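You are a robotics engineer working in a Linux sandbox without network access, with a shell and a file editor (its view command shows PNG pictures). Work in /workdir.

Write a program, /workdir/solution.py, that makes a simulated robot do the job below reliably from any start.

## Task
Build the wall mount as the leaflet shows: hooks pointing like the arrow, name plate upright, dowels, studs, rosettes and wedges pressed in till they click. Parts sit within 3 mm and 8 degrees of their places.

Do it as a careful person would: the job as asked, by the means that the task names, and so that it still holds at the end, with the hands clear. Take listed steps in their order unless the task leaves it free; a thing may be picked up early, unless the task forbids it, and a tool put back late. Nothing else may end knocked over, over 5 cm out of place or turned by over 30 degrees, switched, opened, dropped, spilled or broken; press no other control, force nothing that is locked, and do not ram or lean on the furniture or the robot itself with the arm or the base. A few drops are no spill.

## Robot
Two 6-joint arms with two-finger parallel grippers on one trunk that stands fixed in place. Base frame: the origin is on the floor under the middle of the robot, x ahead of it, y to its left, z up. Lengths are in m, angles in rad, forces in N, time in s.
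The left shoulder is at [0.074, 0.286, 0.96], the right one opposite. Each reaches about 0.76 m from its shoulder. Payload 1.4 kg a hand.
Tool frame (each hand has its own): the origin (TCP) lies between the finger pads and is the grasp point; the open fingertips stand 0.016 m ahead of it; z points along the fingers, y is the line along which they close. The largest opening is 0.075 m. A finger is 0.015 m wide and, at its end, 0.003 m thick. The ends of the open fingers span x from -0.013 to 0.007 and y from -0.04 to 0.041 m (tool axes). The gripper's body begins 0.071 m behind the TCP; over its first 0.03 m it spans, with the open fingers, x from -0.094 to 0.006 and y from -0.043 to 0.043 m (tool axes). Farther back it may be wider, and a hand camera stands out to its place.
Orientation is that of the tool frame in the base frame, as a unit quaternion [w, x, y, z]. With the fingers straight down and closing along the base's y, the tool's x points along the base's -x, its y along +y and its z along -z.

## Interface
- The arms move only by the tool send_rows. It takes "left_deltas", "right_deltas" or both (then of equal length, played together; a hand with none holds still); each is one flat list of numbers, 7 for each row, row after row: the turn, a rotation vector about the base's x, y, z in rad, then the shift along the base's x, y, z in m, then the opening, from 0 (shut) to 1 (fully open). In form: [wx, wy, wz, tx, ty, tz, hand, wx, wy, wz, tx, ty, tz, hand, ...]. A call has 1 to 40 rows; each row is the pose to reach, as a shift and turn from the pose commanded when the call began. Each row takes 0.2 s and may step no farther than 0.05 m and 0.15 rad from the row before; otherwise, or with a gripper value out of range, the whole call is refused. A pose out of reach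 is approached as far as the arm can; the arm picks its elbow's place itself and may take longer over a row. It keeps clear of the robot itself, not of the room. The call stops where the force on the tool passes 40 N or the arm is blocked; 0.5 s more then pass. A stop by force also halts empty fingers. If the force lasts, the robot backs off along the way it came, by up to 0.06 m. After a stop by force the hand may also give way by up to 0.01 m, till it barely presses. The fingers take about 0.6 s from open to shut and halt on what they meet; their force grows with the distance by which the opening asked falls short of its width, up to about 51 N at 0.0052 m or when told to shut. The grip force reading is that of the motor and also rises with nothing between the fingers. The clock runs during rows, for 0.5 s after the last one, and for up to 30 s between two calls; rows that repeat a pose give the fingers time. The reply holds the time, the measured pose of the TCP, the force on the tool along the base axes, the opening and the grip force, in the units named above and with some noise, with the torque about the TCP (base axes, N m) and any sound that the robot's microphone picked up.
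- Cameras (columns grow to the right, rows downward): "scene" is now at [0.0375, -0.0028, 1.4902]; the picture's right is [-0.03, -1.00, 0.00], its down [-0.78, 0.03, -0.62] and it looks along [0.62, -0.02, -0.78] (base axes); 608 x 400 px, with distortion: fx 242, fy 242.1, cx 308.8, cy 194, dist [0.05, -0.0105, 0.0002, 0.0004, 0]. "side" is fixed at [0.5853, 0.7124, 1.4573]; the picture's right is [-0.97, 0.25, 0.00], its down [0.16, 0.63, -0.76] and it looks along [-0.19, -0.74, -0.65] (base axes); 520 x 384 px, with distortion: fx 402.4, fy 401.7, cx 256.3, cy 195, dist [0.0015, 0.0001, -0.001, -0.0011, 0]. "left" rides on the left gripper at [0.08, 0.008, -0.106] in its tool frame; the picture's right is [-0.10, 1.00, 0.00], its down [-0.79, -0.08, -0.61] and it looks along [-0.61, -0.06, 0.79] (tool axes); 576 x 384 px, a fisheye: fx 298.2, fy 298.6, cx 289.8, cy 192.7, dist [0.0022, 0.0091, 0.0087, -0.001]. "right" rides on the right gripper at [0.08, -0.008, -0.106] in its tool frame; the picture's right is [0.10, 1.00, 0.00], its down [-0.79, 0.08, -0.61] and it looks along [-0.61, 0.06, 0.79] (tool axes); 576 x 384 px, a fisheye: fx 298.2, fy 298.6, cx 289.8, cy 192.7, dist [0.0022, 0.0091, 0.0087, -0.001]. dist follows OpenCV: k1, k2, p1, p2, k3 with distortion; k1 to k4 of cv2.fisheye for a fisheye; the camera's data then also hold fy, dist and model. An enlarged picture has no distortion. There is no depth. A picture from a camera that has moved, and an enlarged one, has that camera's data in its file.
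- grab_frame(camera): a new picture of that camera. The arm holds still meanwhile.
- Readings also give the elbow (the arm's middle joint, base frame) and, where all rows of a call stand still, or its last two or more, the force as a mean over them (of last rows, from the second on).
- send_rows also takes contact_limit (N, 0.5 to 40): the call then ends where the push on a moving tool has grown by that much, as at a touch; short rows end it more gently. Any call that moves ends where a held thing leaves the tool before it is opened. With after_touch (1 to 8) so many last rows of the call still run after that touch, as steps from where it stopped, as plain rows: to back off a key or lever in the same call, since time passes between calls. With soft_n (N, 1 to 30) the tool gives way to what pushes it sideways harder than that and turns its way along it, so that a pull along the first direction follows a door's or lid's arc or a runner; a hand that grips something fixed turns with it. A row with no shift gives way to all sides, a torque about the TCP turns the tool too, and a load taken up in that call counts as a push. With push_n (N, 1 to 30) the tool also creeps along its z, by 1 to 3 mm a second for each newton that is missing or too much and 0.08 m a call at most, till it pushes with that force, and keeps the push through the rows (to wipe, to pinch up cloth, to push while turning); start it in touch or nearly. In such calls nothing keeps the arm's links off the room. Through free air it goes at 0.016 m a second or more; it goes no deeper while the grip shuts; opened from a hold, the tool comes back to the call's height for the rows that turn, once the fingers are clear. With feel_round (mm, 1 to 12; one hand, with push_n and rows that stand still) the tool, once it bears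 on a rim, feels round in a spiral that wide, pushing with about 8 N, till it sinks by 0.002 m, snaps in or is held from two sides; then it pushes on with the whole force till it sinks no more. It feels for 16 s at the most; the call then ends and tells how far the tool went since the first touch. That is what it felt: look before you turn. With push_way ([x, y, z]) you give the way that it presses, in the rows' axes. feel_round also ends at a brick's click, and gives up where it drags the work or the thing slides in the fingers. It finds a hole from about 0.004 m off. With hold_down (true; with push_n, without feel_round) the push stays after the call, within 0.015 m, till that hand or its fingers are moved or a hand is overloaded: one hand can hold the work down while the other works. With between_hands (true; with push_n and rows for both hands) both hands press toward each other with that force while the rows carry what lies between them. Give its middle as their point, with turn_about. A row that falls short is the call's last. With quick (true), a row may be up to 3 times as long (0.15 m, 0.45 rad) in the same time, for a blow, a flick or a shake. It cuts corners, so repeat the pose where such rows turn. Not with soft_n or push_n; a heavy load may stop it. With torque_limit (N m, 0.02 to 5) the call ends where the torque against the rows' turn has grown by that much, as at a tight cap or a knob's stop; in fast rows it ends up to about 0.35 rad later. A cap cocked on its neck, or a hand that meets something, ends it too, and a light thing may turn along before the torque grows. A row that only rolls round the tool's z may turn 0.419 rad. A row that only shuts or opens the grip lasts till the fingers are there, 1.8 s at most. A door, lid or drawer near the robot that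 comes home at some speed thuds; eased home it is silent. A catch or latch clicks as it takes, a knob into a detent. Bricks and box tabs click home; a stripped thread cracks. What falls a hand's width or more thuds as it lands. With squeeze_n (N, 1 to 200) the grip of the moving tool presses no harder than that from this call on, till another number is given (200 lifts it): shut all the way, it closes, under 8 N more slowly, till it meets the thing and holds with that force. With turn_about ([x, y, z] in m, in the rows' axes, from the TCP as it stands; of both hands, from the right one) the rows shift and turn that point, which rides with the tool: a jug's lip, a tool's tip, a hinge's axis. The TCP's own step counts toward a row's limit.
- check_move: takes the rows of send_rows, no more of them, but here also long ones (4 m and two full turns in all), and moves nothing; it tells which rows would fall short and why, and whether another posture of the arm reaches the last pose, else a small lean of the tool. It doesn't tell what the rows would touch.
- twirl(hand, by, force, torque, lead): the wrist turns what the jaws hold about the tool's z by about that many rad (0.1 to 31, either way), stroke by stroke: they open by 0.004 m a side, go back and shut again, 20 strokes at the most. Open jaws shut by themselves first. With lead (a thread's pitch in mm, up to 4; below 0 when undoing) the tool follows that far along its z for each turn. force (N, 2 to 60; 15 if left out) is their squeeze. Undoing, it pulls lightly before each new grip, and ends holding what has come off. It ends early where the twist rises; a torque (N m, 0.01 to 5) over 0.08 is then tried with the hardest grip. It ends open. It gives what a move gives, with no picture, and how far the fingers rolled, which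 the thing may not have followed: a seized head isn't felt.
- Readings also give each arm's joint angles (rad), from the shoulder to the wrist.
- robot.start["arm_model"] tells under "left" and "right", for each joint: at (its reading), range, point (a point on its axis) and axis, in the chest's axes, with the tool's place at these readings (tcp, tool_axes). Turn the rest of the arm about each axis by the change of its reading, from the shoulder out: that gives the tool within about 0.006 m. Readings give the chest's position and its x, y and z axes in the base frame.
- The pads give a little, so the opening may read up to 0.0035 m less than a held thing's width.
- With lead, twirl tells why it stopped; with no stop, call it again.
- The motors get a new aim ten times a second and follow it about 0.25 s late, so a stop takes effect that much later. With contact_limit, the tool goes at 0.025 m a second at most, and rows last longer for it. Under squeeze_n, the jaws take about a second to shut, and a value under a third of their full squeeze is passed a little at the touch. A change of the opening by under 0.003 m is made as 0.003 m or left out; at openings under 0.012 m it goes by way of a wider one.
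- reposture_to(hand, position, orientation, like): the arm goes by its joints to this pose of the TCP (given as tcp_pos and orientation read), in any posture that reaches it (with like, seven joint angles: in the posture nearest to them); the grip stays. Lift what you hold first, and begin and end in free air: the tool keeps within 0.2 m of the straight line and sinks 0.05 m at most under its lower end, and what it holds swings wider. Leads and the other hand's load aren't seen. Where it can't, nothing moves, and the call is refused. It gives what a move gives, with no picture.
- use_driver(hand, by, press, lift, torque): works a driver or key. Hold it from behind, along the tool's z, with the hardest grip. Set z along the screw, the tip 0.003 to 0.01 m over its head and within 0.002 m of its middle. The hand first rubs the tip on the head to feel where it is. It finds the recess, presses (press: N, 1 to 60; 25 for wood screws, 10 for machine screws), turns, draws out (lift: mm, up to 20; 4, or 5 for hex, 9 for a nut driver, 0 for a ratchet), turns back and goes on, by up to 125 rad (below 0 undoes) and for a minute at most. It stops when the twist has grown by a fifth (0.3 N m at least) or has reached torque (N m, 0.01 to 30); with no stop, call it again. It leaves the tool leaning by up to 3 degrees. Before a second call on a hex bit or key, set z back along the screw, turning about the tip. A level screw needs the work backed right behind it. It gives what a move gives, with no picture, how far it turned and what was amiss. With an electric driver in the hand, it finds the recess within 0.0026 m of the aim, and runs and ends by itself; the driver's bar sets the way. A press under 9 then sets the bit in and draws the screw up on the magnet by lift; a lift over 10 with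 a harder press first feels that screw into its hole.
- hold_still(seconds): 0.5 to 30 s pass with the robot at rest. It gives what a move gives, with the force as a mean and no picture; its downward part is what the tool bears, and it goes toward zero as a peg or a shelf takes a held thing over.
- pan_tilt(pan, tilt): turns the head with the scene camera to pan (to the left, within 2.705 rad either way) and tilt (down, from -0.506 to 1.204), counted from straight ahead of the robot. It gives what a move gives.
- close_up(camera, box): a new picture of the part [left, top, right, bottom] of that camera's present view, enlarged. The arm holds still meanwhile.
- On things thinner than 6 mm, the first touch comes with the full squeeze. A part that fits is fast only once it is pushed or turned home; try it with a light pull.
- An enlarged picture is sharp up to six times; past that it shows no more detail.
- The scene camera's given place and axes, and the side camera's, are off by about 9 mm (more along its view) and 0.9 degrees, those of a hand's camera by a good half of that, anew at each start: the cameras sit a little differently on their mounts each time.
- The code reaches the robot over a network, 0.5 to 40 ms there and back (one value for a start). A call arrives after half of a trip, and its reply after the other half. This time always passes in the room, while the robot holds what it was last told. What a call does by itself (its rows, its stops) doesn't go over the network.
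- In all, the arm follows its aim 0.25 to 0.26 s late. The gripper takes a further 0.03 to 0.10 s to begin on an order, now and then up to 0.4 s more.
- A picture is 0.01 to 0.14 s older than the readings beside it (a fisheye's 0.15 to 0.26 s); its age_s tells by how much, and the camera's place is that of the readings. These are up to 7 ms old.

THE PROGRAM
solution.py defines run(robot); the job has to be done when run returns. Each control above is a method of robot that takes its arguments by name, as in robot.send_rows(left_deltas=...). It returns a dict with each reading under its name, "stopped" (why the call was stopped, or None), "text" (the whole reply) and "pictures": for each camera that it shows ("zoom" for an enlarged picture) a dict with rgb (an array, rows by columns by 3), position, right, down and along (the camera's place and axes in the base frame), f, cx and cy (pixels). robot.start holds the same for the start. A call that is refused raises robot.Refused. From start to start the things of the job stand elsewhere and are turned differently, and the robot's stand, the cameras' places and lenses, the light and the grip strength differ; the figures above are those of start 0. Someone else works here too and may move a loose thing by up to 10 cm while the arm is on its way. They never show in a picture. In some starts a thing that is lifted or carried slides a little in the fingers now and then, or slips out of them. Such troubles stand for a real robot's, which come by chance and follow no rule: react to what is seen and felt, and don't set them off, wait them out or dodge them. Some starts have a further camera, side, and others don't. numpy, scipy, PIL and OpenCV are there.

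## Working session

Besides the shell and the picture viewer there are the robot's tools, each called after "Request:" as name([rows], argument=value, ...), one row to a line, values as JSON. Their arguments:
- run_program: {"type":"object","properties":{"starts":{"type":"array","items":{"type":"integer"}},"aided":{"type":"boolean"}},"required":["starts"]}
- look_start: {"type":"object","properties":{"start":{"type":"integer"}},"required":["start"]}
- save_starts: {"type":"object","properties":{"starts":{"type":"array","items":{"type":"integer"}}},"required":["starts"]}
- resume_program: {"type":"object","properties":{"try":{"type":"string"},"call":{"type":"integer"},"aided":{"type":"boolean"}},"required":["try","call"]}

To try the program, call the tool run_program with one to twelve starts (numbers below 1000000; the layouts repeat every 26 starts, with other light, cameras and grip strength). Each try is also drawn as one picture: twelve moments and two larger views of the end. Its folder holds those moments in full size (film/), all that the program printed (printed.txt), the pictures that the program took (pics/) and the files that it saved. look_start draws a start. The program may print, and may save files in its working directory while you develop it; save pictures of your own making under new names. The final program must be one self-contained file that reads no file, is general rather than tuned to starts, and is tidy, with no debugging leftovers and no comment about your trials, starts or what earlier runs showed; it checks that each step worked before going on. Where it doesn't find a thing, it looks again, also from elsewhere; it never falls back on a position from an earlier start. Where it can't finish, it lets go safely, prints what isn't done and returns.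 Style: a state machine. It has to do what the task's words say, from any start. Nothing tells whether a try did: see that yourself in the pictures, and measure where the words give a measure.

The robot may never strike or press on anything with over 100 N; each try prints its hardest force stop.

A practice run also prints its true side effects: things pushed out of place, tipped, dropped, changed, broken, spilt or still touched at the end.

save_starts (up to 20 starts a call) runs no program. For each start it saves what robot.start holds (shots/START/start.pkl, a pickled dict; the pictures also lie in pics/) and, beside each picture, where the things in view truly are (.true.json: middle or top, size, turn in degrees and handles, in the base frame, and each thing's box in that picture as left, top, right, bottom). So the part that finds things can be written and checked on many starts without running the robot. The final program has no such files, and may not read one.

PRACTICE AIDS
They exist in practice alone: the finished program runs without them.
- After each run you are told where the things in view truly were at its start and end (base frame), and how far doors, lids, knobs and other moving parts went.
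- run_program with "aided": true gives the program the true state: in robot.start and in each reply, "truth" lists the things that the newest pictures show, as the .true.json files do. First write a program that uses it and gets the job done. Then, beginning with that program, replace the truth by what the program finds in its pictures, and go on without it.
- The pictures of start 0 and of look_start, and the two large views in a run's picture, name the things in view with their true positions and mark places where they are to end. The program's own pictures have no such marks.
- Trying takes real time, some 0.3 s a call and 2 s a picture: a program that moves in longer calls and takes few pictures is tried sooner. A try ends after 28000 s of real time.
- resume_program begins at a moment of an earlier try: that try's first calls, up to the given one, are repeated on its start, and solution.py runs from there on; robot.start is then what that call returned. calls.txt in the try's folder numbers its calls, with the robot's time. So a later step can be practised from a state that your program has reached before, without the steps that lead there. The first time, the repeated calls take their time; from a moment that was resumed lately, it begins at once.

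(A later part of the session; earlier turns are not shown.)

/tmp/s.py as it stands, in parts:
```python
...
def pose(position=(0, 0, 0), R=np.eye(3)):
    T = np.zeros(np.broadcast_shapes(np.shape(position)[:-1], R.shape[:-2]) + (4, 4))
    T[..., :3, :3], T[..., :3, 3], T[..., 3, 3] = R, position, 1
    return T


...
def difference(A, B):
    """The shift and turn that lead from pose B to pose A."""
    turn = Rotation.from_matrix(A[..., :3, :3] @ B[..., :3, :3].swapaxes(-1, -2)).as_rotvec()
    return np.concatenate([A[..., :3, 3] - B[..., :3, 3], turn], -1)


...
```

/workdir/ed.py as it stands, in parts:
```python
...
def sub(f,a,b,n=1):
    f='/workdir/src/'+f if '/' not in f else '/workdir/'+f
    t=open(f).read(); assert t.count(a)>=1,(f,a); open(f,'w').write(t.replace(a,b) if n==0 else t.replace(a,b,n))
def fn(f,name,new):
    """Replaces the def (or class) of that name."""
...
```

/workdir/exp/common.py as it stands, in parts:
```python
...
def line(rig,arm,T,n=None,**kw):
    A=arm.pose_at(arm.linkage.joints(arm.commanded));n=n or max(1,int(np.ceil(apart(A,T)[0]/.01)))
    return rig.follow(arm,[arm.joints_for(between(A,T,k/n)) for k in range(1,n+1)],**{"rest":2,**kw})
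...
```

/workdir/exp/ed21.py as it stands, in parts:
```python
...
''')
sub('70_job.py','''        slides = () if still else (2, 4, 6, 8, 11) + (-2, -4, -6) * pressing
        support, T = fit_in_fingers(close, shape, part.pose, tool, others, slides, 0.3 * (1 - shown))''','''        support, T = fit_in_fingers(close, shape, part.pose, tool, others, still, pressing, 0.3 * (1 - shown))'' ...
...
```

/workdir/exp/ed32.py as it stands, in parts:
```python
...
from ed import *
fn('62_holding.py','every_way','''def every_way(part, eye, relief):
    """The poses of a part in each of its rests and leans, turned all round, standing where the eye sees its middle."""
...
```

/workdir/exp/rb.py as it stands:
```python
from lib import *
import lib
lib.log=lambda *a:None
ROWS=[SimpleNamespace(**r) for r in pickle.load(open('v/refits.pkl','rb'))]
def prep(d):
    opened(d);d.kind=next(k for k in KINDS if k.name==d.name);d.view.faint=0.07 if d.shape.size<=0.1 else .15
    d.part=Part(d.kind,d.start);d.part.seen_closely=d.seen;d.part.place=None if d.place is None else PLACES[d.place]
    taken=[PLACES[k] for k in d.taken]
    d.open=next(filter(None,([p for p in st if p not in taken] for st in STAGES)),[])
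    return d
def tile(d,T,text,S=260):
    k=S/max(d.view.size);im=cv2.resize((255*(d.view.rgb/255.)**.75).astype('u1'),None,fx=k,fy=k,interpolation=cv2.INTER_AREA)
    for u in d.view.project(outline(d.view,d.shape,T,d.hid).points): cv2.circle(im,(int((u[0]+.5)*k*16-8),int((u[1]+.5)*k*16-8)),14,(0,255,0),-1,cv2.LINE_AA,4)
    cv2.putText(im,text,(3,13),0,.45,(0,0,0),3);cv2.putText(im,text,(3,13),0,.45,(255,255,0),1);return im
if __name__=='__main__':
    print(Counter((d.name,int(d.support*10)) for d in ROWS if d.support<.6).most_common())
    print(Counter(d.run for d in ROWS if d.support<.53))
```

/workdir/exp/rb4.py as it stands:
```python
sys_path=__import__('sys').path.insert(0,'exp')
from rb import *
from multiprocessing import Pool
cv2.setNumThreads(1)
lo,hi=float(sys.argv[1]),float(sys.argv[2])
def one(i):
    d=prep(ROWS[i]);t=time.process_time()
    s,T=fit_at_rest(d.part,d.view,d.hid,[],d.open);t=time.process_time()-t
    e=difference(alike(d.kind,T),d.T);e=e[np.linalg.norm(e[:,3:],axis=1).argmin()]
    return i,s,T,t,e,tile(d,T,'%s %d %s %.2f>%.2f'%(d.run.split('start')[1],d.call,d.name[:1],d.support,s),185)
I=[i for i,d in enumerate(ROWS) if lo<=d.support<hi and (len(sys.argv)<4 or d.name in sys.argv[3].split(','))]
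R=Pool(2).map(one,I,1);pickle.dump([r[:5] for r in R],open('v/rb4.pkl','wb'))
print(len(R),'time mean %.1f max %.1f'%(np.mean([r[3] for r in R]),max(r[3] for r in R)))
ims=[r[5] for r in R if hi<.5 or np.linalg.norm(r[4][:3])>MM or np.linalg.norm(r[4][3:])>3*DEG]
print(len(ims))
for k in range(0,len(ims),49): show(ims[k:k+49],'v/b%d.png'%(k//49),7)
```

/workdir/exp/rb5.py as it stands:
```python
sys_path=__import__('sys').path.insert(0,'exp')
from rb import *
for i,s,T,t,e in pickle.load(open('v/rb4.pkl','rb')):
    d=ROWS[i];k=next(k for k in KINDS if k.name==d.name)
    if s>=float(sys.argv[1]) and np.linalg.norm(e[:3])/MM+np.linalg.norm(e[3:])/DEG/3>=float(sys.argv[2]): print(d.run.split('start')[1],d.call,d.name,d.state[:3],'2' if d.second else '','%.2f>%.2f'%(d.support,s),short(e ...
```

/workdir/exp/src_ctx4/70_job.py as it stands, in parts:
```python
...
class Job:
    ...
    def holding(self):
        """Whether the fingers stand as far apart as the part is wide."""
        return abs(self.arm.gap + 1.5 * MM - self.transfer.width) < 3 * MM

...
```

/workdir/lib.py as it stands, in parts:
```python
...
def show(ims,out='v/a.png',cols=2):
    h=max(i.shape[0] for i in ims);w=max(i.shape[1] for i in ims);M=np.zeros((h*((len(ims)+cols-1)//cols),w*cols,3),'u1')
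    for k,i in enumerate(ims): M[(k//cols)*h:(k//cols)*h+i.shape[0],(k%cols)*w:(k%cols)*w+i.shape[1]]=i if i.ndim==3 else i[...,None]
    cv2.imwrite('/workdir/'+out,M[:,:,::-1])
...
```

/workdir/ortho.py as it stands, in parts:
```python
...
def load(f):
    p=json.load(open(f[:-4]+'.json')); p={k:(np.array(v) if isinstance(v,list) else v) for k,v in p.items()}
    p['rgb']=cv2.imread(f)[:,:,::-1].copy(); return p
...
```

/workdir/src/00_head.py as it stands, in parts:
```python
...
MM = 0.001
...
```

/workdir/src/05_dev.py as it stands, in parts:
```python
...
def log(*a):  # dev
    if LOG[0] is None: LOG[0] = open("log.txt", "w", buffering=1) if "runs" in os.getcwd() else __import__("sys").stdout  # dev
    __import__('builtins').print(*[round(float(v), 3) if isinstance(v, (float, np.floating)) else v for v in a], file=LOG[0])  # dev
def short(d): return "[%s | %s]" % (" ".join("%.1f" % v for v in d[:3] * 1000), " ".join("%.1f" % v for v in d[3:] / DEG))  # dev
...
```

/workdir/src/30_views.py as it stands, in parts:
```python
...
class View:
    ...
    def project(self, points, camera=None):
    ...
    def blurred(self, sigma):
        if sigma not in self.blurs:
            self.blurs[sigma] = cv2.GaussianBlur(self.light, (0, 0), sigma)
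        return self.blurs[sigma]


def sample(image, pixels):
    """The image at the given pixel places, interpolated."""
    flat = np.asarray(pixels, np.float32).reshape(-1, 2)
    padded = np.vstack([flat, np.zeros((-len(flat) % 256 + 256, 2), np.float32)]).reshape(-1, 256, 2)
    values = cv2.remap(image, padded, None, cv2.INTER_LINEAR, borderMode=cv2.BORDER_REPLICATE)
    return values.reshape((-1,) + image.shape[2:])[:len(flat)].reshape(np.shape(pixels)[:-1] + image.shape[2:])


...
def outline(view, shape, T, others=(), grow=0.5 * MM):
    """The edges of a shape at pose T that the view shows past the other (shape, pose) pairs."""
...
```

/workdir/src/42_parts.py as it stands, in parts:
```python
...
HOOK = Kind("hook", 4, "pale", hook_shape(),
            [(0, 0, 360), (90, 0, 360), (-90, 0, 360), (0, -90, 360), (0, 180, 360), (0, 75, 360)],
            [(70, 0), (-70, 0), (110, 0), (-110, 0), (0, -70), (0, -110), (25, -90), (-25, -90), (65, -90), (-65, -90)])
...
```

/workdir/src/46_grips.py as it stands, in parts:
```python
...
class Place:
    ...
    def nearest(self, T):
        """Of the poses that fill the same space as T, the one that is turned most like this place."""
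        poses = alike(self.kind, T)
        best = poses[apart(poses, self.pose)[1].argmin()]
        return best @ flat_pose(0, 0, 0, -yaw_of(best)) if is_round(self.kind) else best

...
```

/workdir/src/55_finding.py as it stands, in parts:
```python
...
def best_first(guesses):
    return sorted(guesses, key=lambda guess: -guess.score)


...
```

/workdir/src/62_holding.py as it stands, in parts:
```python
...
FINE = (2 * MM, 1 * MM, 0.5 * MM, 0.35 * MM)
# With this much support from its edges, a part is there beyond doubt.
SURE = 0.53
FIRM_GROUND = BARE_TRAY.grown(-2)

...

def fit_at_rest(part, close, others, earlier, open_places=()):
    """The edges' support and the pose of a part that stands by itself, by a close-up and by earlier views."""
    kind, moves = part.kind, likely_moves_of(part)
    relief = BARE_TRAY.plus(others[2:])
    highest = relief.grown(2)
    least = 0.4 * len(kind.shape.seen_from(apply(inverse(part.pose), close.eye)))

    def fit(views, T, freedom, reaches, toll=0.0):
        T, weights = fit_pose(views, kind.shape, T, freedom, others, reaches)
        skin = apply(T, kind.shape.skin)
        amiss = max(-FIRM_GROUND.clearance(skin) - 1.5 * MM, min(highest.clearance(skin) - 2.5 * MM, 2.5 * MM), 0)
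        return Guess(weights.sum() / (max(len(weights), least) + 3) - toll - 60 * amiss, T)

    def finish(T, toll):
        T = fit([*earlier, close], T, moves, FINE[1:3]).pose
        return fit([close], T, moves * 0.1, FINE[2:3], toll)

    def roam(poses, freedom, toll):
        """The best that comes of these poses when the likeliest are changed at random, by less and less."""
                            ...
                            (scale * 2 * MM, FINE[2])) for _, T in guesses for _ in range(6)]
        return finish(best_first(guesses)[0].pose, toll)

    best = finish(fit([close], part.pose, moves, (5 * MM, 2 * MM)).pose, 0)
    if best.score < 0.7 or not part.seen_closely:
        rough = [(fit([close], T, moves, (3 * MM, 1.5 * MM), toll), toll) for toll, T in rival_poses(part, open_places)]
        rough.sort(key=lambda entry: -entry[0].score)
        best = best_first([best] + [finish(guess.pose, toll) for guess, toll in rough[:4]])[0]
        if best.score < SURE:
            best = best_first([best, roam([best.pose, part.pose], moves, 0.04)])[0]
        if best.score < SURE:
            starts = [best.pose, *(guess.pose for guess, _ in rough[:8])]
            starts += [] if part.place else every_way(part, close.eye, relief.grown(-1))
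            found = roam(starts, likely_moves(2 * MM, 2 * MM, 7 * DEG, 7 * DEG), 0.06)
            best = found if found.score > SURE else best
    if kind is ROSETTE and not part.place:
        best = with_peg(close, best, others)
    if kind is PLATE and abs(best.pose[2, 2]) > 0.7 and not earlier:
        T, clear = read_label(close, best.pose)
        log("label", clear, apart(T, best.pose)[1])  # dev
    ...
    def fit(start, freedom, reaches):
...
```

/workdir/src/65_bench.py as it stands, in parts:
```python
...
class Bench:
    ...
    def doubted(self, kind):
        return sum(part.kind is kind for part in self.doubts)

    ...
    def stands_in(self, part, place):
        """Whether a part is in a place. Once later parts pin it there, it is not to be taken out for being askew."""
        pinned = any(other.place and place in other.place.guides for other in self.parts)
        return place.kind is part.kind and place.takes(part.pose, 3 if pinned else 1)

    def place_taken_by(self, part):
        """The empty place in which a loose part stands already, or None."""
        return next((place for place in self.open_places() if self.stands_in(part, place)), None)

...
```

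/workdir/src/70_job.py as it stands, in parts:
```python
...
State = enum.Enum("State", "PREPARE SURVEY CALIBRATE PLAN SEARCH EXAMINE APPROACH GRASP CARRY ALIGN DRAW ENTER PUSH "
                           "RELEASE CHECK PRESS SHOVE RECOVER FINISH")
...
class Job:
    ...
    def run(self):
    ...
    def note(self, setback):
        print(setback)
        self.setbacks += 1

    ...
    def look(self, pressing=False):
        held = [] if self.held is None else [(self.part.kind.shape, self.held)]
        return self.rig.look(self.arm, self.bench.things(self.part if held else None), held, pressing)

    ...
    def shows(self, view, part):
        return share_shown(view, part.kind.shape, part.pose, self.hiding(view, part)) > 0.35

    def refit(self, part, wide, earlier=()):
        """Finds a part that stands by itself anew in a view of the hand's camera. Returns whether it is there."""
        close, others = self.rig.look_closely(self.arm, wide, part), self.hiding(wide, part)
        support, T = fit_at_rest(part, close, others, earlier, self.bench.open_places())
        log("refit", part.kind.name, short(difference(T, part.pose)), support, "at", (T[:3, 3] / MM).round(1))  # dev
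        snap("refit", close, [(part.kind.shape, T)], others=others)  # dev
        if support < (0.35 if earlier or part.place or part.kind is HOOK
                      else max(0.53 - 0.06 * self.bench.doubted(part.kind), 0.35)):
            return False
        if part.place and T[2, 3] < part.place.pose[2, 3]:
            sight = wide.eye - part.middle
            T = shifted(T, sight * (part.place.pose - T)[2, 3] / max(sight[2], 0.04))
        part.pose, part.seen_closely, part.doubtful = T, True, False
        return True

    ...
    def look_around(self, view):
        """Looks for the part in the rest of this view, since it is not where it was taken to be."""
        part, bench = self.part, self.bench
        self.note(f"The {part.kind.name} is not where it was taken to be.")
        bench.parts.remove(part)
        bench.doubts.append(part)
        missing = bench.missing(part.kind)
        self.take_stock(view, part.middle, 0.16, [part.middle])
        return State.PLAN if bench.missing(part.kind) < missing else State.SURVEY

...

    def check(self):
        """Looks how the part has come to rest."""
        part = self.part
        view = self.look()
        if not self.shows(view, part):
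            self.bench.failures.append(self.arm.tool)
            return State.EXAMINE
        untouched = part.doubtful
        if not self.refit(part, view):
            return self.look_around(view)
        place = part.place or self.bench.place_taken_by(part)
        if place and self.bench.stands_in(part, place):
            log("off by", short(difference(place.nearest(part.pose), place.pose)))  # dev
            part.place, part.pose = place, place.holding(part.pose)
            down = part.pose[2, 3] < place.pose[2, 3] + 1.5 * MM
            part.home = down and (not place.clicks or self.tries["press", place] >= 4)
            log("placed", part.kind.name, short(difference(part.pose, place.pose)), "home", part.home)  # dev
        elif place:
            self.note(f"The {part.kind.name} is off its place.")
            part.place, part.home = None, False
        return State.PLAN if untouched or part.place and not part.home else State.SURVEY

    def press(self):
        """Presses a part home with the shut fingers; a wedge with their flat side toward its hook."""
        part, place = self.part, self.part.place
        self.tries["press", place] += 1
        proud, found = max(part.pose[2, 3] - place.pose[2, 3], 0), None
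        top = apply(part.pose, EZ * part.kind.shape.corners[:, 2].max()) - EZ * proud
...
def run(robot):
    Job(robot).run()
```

```bash
cd /workdir && sed -i 's/d=prep(ROWS\[i\]);t=/d=prep(SimpleNamespace(**ROWS[i].__dict__));t=/; s/if lo<=d.support<hi and /if lo<=d.support<hi and (d.support<.62 or i%4==0) and /' exp/rb4.py && time timeout 560 ./py exp/rb4.py .47 1.1; ./py exp/rb5.py 0 1.6 | head -70; echo; ./py exp/rb5.py 0 0 | awk '{for(i=1;i<=NF;i++) if($i ~ />/){split($i,a,">"); if(a[2]<0.53|| a[2]<a[1]-0.15) print}}' | cut -c1-150
```

```text
677 time mean 0.3 max 5.5
40
60 121 dowel APP 2 0.76>0.71 [0.9 0.6 -0.2 | 0.1 -0.3 -7.0] [ 105.6 -244.3   17.7] [ 0. -0.  1.] clr 0.6
60 590 hook CHE  0.48>0.59 [3.6 -1.4 -0.7 | -0.7 -1.4 -2.0] [ 55.3 -77.5  53.7] [ 0.03 -0.    1.  ] clr -1.0
60 906 wedge CHE  0.56>0.51 [0.9 -1.2 -1.1 | -3.9 0.8 -3.4] [ 19.5 -26.9  26.7] [-0.17  0.99 -0.02] clr -2.0
61 257 plate APP 2 0.56>0.73 [1.0 -1.7 -0.2 | -0.1 0.1 -0.0] [-186.9   -3.8    4.6] [-0. -0.  1.] clr 0.0
61 802 wedge CHE  0.51>0.64 [-0.2 -0.3 0.9 | -2.1 2.1 -0.1] [-34.8 -67.8  43.3] [0.07 1.   0.05] clr 14.8
66 487 hook APP 2 0.52>0.65 [0.6 1.8 0.0 | 0.7 -0.3 0.8] [-172.5  292.9   35.7] [-0. -0.  1.] clr 0.7
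53 619 hook APP 2 0.47>0.58 [-1.8 -1.4 -0.0 | -0.0 -0.0 -2.2] [  9.9 465.6  -1.3] [-0. -1.  0.] clr 0.1
53 923 wedge APP  0.66>0.73 [3.4 0.2 -2.5 | -0.5 0.4 -3.1] [-144.8 -377.9   18.4] [0.02 0.   1.  ] clr 0.4
55 396 hook APP 2 0.52>0.69 [1.2 1.5 -0.9 | 1.3 -1.1 0.0] [-188.8  381.3   33.3] [-0.03 -0.01  1.  ] clr -2.0
55 568 hook APP  0.54>0.52 [0.3 3.2 3.4 | -0.3 0.7 -0.1] [ 47.8 465.6   9.7] [1.   0.01 0.02] clr -0.1
55 571 hook APP  0.55>0.46 [0.5 4.0 2.6 | -1.2 1.1 -0.2] [ 48.5 465.6   7.8] [1.   0.02 0.02] clr -2.1
55 574 hook APP 2 0.49>0.69 [0.1 5.9 3.2 | -0.7 3.6 -0.2] [ 48.6 465.6   9.5] [1.   0.   0.02] clr -0.4
55 624 hook CHE  0.50>0.62 [2.1 3.4 -0.7 | 2.9 -1.7 -0.1] [-153.4 -243.6   33.7] [-0.07 -0.02  1.  ] clr -1.6
57 51 dowel APP 2 0.72>0.74 [1.5 1.0 -0.1 | 0.3 -0.3 -0.0] [ -50.5 -402.7   17.5] [ 0. -0.  1.] clr 0.5
59 275 plate APP 2 0.50>0.56 [0.5 -0.4 1.5 | -0.5 -0.8 0.0] [-158.   -28.2    5.2] [-0.    0.02  1.  ] clr -0.3
63 80 dowel APP 2 0.75>0.79 [0.3 1.4 -0.3 | 0.7 -0.1 -0.0] [-160.  -230.8   17.2] [0. 0. 1.] clr 0.2
63 490 hook APP 2 0.59>0.65 [-0.8 -1.6 -0.5 | -0.3 0.1 1.9] [-161.9  295.4   34.6] [ 0. -0.  1.] clr -0.5
65 144 dowel APP  0.49>0.57 [-0.8 -0.2 1.5 | -3.1 -2.7 -0.7] [ 128.9 -228.5    4.5] [0.73 0.11 0.67] clr 0.4
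65 147 dowel APP 2 0.47>0.45 [1.7 -0.3 -0.9 | -2.4 0.7 2.9] [ 132.8 -229.5    2.7] [0.69 0.05 0.73] clr -2.1
68 357 rosette APP  0.89>0.75 [-21.9 4.0 21.7 | -32.5 -176.8 -0.0] [-213.9  221.8    5.9] [-0.71 -0.   -0.7 ] clr 1.5
78 604 hook CHE  0.47>0.58 [-2.1 -0.0 1.9 | -0.0 -3.0 -1.5] [-34.  -75.8  55.2] [0.09 0.   1.  ] clr -0.6
83 653 hook CHE  0.51>0.54 [-4.0 -0.2 0.7 | -0.5 1.6 -0.2] [ 47.8 -76.   54.4] [ 0.01 -0.    1.  ] clr 0.2
87 235 plate APP 2 0.53>0.64 [1.6 -0.5 -0.2 | 0.2 0.0 0.2] [-186.6   -2.4    4.6] [0. 0. 1.] clr 0.1
80 376 plate APP  0.55>0.55 [0.3 -0.0 -9.0 | -42.1 175.0 -1.6] [-198.2  258.5    3.7] [ 0.03 -0.01  1.  ] clr -0.9
80 460 plate APP  0.81>0.81 [0.0 1.5 -8.9 | 180.0 1.6 0.4] [-85.7  17.4  30.7] [-0.   -0.17  0.99] clr 0.0
80 592 plate APP  0.48>0.66 [-0.2 -0.6 1.5 | -2.0 1.3 -0.0] [-103.8  230.5    5.5] [-0.02 -0.03  1.  ] clr -0.7
81 909 hook APP  0.52>0.58 [1.4 1.0 -0.6 | -0.2 0.5 -0.2] [-148.     1.2   34.2] [-0.01  0.    1.  ] clr -0.8
81 1096 hook APP  0.55>0.67 [0.0 -2.7 -0.3 | -1.3 -0.1 -0.1] [-49.5 345.2  16.7] [ 1.  0. -0.] clr -3.3
81 1292 wedge APP 2 0.72>0.78 [-4.0 0.5 -0.0 | -0.0 -0.7 0.9] [-63.5 -76.5  51.4] [ 0.01 -0.    1.  ] clr 14.3
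81 1358 batten CHE  0.55>0.60 [-1.7 -1.0 4.5 | 4.8 1.6 0.6] [ -0.6 -76.8  28.8] [0.   0.09 1.  ] clr 0.5
84 826 hook APP 2 0.62>0.64 [0.6 -0.2 1.6 | 1.5 -0.1 0.2] [-56.5 362.4  12.3] [-0.97  0.01  0.25] clr -0.9
84 1264 wedge CHE  0.54>0.75 [-1.8 -46.0 -7.8 | -168.5 1.6 23.6] [  58.  -190.8    9.5] [-0.95  0.13  0.28] clr 1.2
85 178 dowel APP 2 0.47>0.67 [0.7 -0.2 -0.5 | -0.2 0.0 -3.4] [-124.1 -438.2   -5.7] [-1.    0.01  0.  ] clr -0.8
85 386 dowel APP  0.52>0.54 [-8.0 0.1 -0.8 | -0.0 2.1 0.3] [-102.1  258.1   20.7] [1.   0.   0.08] clr 13.5
85 819 stud CHE  0.78>0.74 [-0.3 0.2 -2.5 | 0.2 0.6 0.0] [ 0.2 30.8 24.3] [-0.01  0.    1.  ] clr 9.2
86 718 hook CHE  0.49>0.63 [-0.8 -0.3 -0.8 | 0.3 2.4 1.8] [-29.5  74.2  53.9] [ 0.01 -0.    1.  ] clr -0.4

52 493 hook CHE  0.48>0.48 [0.0 0.0 0.0 | 0.0 0.0 0.0] [ 51.  -74.9  54.5] [0. 0. 1.] clr 0.4
58 262 batten APP 2 0.50>0.47 [0.1 0.0 0.2 | -0.2 0.1 -0.0] [-20.3 245.2   6.4] [-0.01  0.01 -1.  ] clr -2.0
60 526 hook APP  0.49>0.49 [0.0 0.0 0.0 | 0.0 0.0 0.0] [-145.3  212.4   35.6] [-0.   -0.01  1.  ] clr 0.5
60 733 wedge CHE  0.50>0.50 [0.0 0.0 0.0 | 0.0 0.0 0.0] [ 21.9 -33.4  28.1] [ 0.02  1.   -0.01] clr -0.2
60 881 wedge CHE  0.51>0.49 [0.1 -0.4 -0.1 | 0.1 0.4 -0.0] [ 20.7 -25.7  27.2] [-0.04  1.   -0.08] clr -2.3
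60 906 wedge CHE  0.56>0.51 [0.9 -1.2 -1.1 | -3.9 0.8 -3.4] [ 19.5 -26.9  26.7] [-0.17  0.99 -0.02] clr -2.0
55 568 hook APP  0.54>0.52 [0.3 3.2 3.4 | -0.3 0.7 -0.1] [ 47.8 465.6   9.7] [1.   0.01 0.02] clr -0.1
55 571 hook APP  0.55>0.46 [0.5 4.0 2.6 | -1.2 1.1 -0.2] [ 48.5 465.6   7.8] [1.   0.02 0.02] clr -2.1
57 550 hook APP  0.47>0.47 [0.0 0.0 0.0 | 0.0 0.0 0.0] [-152.2   -0.3   35.4] [ 0.02 -0.    1.  ] clr 0.1
64 761 hook CHE  0.52>0.52 [0.0 0.0 0.0 | 0.0 0.0 0.0] [-29.9 -74.6  53.2] [ 0.01 -0.01  1.  ] clr -1.1
65 147 dowel APP 2 0.47>0.45 [1.7 -0.3 -0.9 | -2.4 0.7 2.9] [ 132.8 -229.5    2.7] [0.69 0.05 0.73] clr -2.1
65 495 hook APP 2 0.53>0.49 [-0.1 0.3 0.3 | -0.2 0.0 -0.2] [-155.   294.2   35.3] [-0.02  0.    1.  ] clr 0.2
68 809 hook CHE  0.50>0.50 [0.0 0.0 0.0 | 0.0 0.0 0.0] [-31.  -75.6  54.3] [ 0.06 -0.01  1.  ] clr -0.9
80 1021 hook APP  0.51>0.51 [0.0 0.0 0.0 | 0.0 0.0 0.0] [ -4.7 464.9  -1.4] [-0. -1.  0.] clr 0.0
80 1276 wedge CHE  0.47>0.48 [-0.0 -0.1 0.5 | 0.4 0.2 0.1] [-105.1 -189.7   18.7] [-0.  0.  1.] clr 0.7
84 820 hook APP  0.47>0.48 [0.0 -0.0 0.1 | 0.1 0.1 -0.0] [-56.9 362.5  12.5] [-0.96 -0.01  0.29] clr -1.5
86 609 hook APP  0.52>0.52 [0.0 0.0 0.0 | 0.0 0.0 0.0] [-145.4  213.7   34.8] [ 0.01 -0.01  1.  ] clr -0.4
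86 1114 wedge CHE  0.79>0.56 [0.0 0.0 0.0 | 0.0 0.0 0.0] [-31.8 -81.8  51. ] [0. 0. 1.] clr 14.0
real	1m59.567s
user	3m50.812s
sys	0m4.238s
```

```bash
cd /workdir && cat > exp/rb6.py <<'E'
sys_path=__import__('sys').path.insert(0,'exp')
from rb import *
want=[tuple(a.split(':')) for a in sys.argv[1:]];ims=[]
for i,s,T,t,e in pickle.load(open('v/rb4.pkl','rb')):
    d=ROWS[i]
    if (d.run.split('start')[1],str(d.call)) in want:
        prep(d);ims+=[tile(d,d.T,'%s %d old %.2f'%(d.run[-2:],d.call,d.support),320),tile(d,T,'new %.2f'%s,320)]
show(ims,cols=4)
E
./py exp/rb6.py 60:590 78:604 83:653 55:574 53:923 60:906 68:357 81:1358
```

```text
(no output)
```

View /workdir/v/a.png

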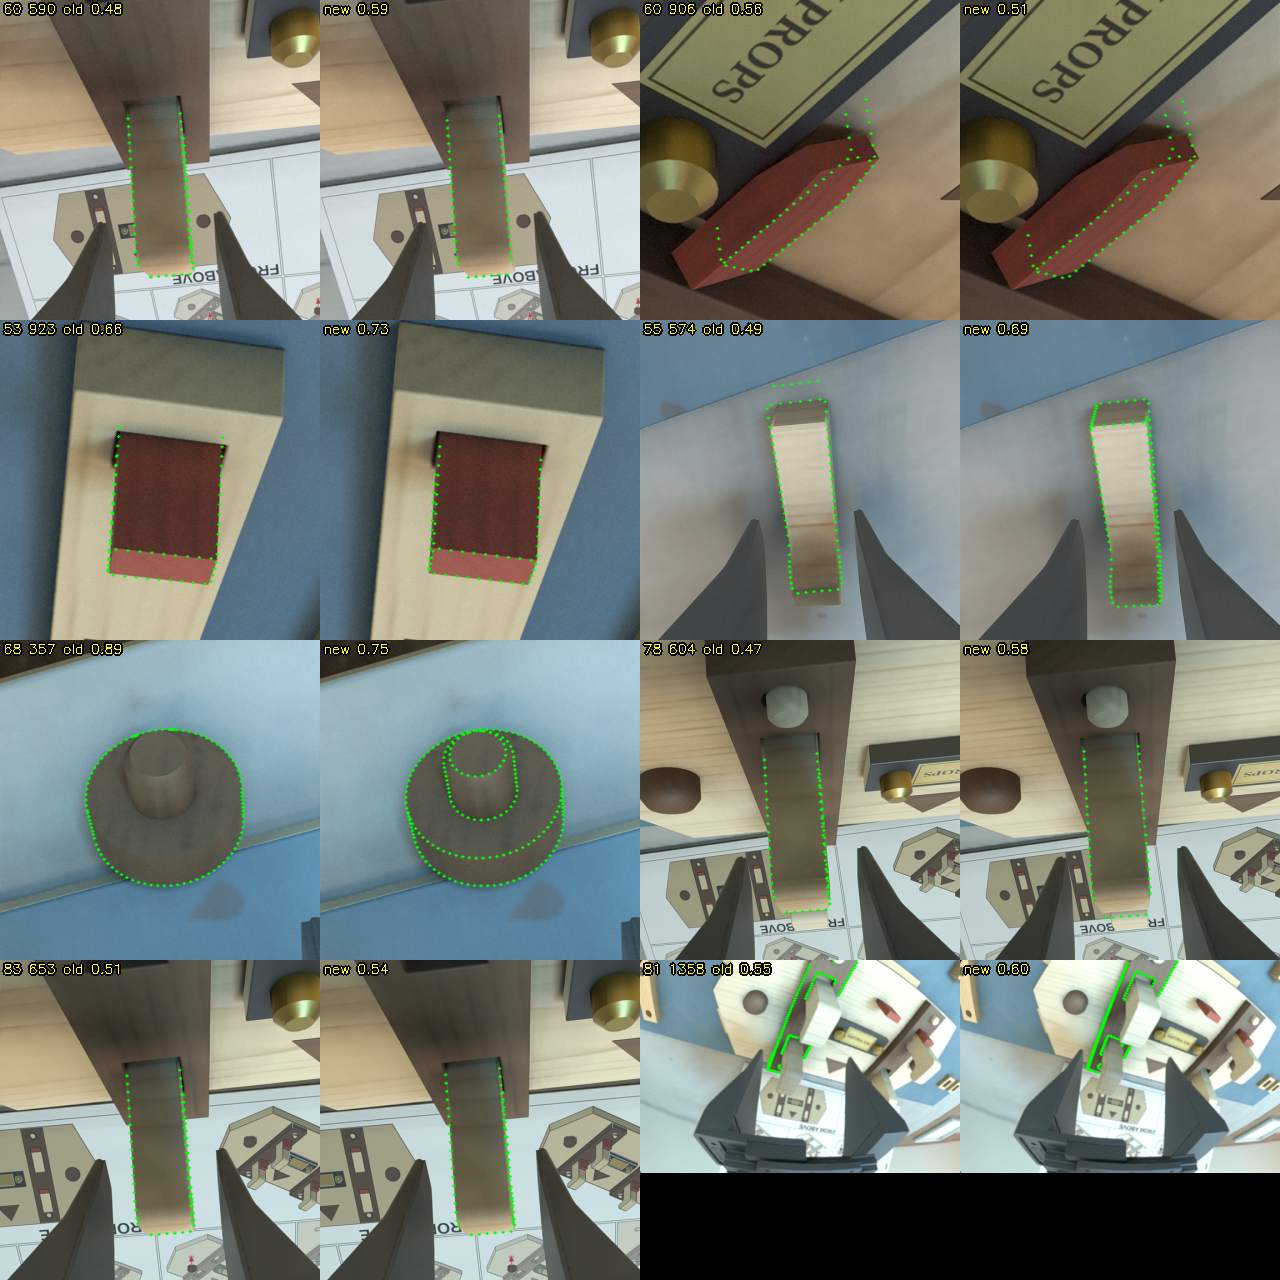

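```bash
cd /workdir && cat > exp/ed33.py <<'E'
import sys;sys.path.insert(0,'/workdir')
from ed import *
sub('62_holding.py','''# With this much support from its edges, a part is there beyond doubt.
SURE = 0.53
''','''# The support of its edges with which a part is surely there, and with which it may be where it is expected.
SURE, FAIR = 0.53, 0.35
''')
sub('62_holding.py','''def fit_at_rest(''','''def red_share(view, line):
    """The share of a contour within which the view is red."""
    inside = sample(view.blurred(1.5), view.project((line.points - line.out * MM)[line.contour]))
    return (inside[:, 0] > 1.8 * inside[:, 1]).sum() / max(len(inside), 1)


def fit_at_rest(''')
sub('62_holding.py','''        return fit([close], T, moves * 0.1, FINE[2:3], toll)
''','''        if kind.colour == "red":
            toll += 0.6 * max(0.7 - red_share(close, outline(close, kind.shape, T, others)), 0)
        return fit([close], T, moves * 0.1, FINE[2:3], toll)
''')
sub('62_holding.py','''        if best.score < SURE:
            best = best_first([best, roam([best.pose, part.pose], moves, 0.04)])[0]
        if best.score < SURE:
''','''        enough = FAIR if part.place and not part.place.clicks else SURE
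        if best.score < enough:
            best = best_first([best, roam([best.pose, part.pose], moves, 0.04)])[0]
        if best.score < enough:
''')
sub('70_job.py','''        if support < (0.35 if earlier or part.place or part.kind is HOOK
                      else max(0.53 - 0.06 * self.bench.doubted(part.kind), 0.35)):
''','''        if support < (FAIR if earlier or part.place or part.kind is HOOK
                      else max(SURE - 0.06 * self.bench.doubted(part.kind), FAIR)):
''')
sub('70_job.py','''        bench.doubts.append(part)
''','''        bench.doubts.append(part)
        bench.failures.append(self.arm.tool)
''')
fn('70_job.py','check','''    def check(self):
        """Looks how the part has come to rest. One that seems to have left its place is looked at from elsewhere too."""
        part, bench, untouched = self.part, self.bench, self.part.doubtful
        view = self.look()
        if not self.shows(view, part):
            bench.failures.append(self.arm.tool)
            return State.EXAMINE
        seen = self.refit(part, view)
        place = part.place or bench.place_taken_by(part)
        if seen and place and bench.stands_in(part, place):
            log("off by", short(difference(place.nearest(part.pose), place.pose)))  # dev
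            part.place, part.pose = place, place.holding(part.pose)
            down = part.pose[2, 3] < place.pose[2, 3] + 1.5 * MM
            part.home = down and (not place.clicks or self.tries["press", place] >= 4)
            log("placed", part.kind.name, short(difference(part.pose, place.pose)), "home", part.home)  # dev
        elif part.place and self.tries["doubt", part] < 2 - seen:
            self.tries["doubt", part] += 1
            bench.failures.append(self.arm.tool)
            return State.EXAMINE
        elif not seen:
            return self.look_around(view)
        elif place:
            self.note(f"The {part.kind.name} is off its place.")
            part.place, part.home = None, False
        self.tries["doubt", part] = self.tries["examine", part] = 0
        return State.PLAN if untouched or part.place and not part.home else State.SURVEY
''')
E
python3 exp/ed33.py; cat ed.py; time timeout 500 ./py exp/rb4.py 0 1.1 wedge; ./py exp/rb5.py 0 0 | awk '{for(i=1;i<=NF;i++) if($i ~ />/){split($i,a,">"); if((a[2]<0.56&&a[2]>.3)|| a[2]<a[1]-0.1|| a[1]<.5&&a[2]>.3) print}}' | cut -c1-150
```

```text
import re
def sub(f,a,b,n=1):
    f='/workdir/src/'+f if '/' not in f else '/workdir/'+f
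    t=open(f).read(); assert t.count(a)>=1,(f,a); open(f,'w').write(t.replace(a,b) if n==0 else t.replace(a,b,n))
def fn(f,name,new):
    """Replaces the def (or class) of that name."""
    f='/workdir/src/'+f;L=open(f).read().split('\n')
    i=[k for k,l in enumerate(L) if re.match(r'\s*(def|class) %s\b'%name,l)];assert len(i)==1,(f,name,i);i=i[0]
    ind=len(L[i])-len(L[i].lstrip());j=i+1
    while j<len(L) and (not L[j].strip() or len(L[j])-len(L[j].lstrip())>ind): j+=1
    while not L[j-1].strip(): j-=1
    new=new.strip('\n').split('\n') if new.strip() else []
    if not new:
        while j<len(L) and not L[j].strip(): j+=1
    open(f,'w').write('\n'.join(L[:i]+new+L[j:]))
154 time mean 1.0 max 6.9
22
60 733 wedge CHE  0.50>0.50 [0.0 0.0 0.0 | 0.0 0.0 0.0] [ 21.9 -33.4  28.1] [ 0.02  1.   -0.01] clr -0.2
60 881 wedge CHE  0.51>0.49 [0.1 -0.4 -0.1 | 0.1 0.4 -0.0] [ 20.7 -25.7  27.2] [-0.04  1.   -0.08] clr -2.3
60 906 wedge CHE  0.56>0.51 [0.9 -1.2 -1.1 | -3.9 0.8 -3.4] [ 19.5 -26.9  26.7] [-0.17  0.99 -0.02] clr -2.0
61 793 wedge CHE  0.31>0.63 [20.0 20.1 -20.9 | -65.5 -72.2 -67.6] [ 28.3 -75.5  39.2] [0.03 0.01 1.  ] clr 2.1
61 802 wedge CHE  0.51>0.19 [0.0 0.0 0.0 | 0.0 0.0 0.0] [-34.6 -67.6  41.8] [0.04 1.   0.01] clr 13.6
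57 925 wedge CHE  0.24>0.10 [-5.5 21.0 -8.0 | 0.3 -0.1 -87.6] [ 27.7 -76.7  42.9] [ 0. -0.  1.] clr 5.9
57 934 wedge CHE  0.35>0.41 [-8.3 16.5 -3.4 | 0.0 9.9 4.0] [ 40.5 -83.4  42.7] [-0.14  0.99  0.08] clr 13.8
57 943 wedge CHE  0.30>0.31 [-10.5 2.7 -35.8 | 4.2 178.9 -2.8] [ 15.8 -85.6  51.2] [-0.02 -0.02  1.  ] clr 14.0
57 952 wedge CHE  0.31>0.19 [-44.2 -0.2 -4.2 | 5.4 166.3 3.6] [ 33.7 -97.9  41.1] [0.14 0.97 0.2 ] clr 10.4
57 961 wedge CHE  0.41>0.54 [-12.7 8.5 -9.9 | 16.3 -1.2 -78.6] [ 26.  -78.   40.5] [0.2  0.2  0.96] clr 2.1
65 908 wedge APP 2 0.54>0.53 [-0.4 -0.0 0.1 | -0.1 0.4 1.9] [  -5.2 -378.2   18.3] [-0.   -0.01  1.  ] clr 0.2
80 1257 wedge APP  0.55>0.55 [0.0 0.0 0.0 | 0.0 0.0 0.0] [  -5.2 -378.2   18.1] [-0. -0.  1.] clr 0.0
80 1260 wedge APP 2 0.51>0.55 [-0.3 -0.2 -0.1 | -0.2 0.2 1.9] [  -5.2 -378.4   18.2] [-0.   -0.01  1.  ] clr 0.1
80 1276 wedge CHE  0.47>0.48 [-0.0 -0.1 0.5 | 0.4 0.2 0.1] [-105.1 -189.7   18.7] [-0.  0.  1.] clr 0.7
81 1464 wedge CHE  0.31>0.59 [-22.3 14.6 -11.2 | 28.2 73.1 27.1] [  64.7 -375.9   21.1] [-0.19  0.    0.98] clr -10.1
81 1487 wedge APP  0.26>0.64 [13.6 -6.0 -10.3 | -7.0 -55.8 24.9] [  65.9 -377.    19.9] [-0.17 -0.01  0.98] clr 1.8
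84 1137 wedge CHE  0.53>0.53 [0.0 0.0 0.0 | 0.0 0.0 0.0] [  69.6 -133.7   37.1] [-0.  0.  1.] clr 0.0
86 1048 wedge CHE  0.23>0.84 [-1.8 -0.9 -5.4 | -0.7 6.6 -0.5] [ 29.7 -75.3  37.5] [-0.13 -0.01  0.99] clr 0.3
86 1057 wedge CHE  0.33>0.76 [-3.9 2.3 0.3 | 2.7 5.7 0.8] [ 26.1 -71.5  40.1] [-0.14  0.01  0.99] clr 2.8
86 1078 wedge CHE  0.27>0.70 [-3.9 -1.3 -0.6 | -0.6 7.1 -1.0] [ 27.1 -77.4  39.2] [-0.13 -0.01  0.99] clr 2.0
86 1096 wedge CHE  0.25>0.71 [-3.8 -0.9 -0.8 | -0.2 7.5 0.1] [ 27.2 -77.3  39. ] [-0.13 -0.01  0.99] clr 1.8
86 1105 wedge CHE  0.44>0.23 [-5.2 -0.3 -0.3 | 0.2 -0.4 0.1] [-38.4 -83.8  50.7] [ 0.   -0.01  1.  ] clr 13.6
86 1114 wedge CHE  0.79>0.29 [-5.7 0.1 -0.8 | 0.0 -0.7 -0.0] [-37.7 -81.7  50.1] [ 0.   -0.01  1.  ] clr 13.1
89 1090 wedge CHE  0.53>0.53 [0.0 0.0 0.0 | 0.0 0.0 0.0] [  90.5 -273.1   18.1] [ 0. -0.  1.] clr 0.1
real	1m20.958s
user	2m36.023s
sys	0m2.424s
```

```bash
cd /workdir && ls && cat inject.txt limit.txt; wc -l src/*.py
```

```text
build.py
crop.py
ed.py
exp
inject.txt
kin.py
lg
lib.py
limit.txt
mont.py
noinspect.txt
ortho.py
pics
py
runs
shots
solution.py
src
start0
tr
truth.py
v
{'dowel':.15,'batten':.35,'plate':.4,'stud':.3,'rosette':.3,'hook':.15,'wedge':.25}
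14
    19 src/00_head.py
    98 src/05_dev.py
    69 src/10_poses.py
   191 src/20_shapes.py
   224 src/30_views.py
    82 src/40_tray.py
   121 src/42_parts.py
    61 src/43_relief.py
    99 src/45_gripper.py
   168 src/46_grips.py
   192 src/50_arms.py
   343 src/55_finding.py
   297 src/58_planning.py
   234 src/60_rig.py
   189 src/62_holding.py
   119 src/65_bench.py
   588 src/70_job.py
  3094 total
```

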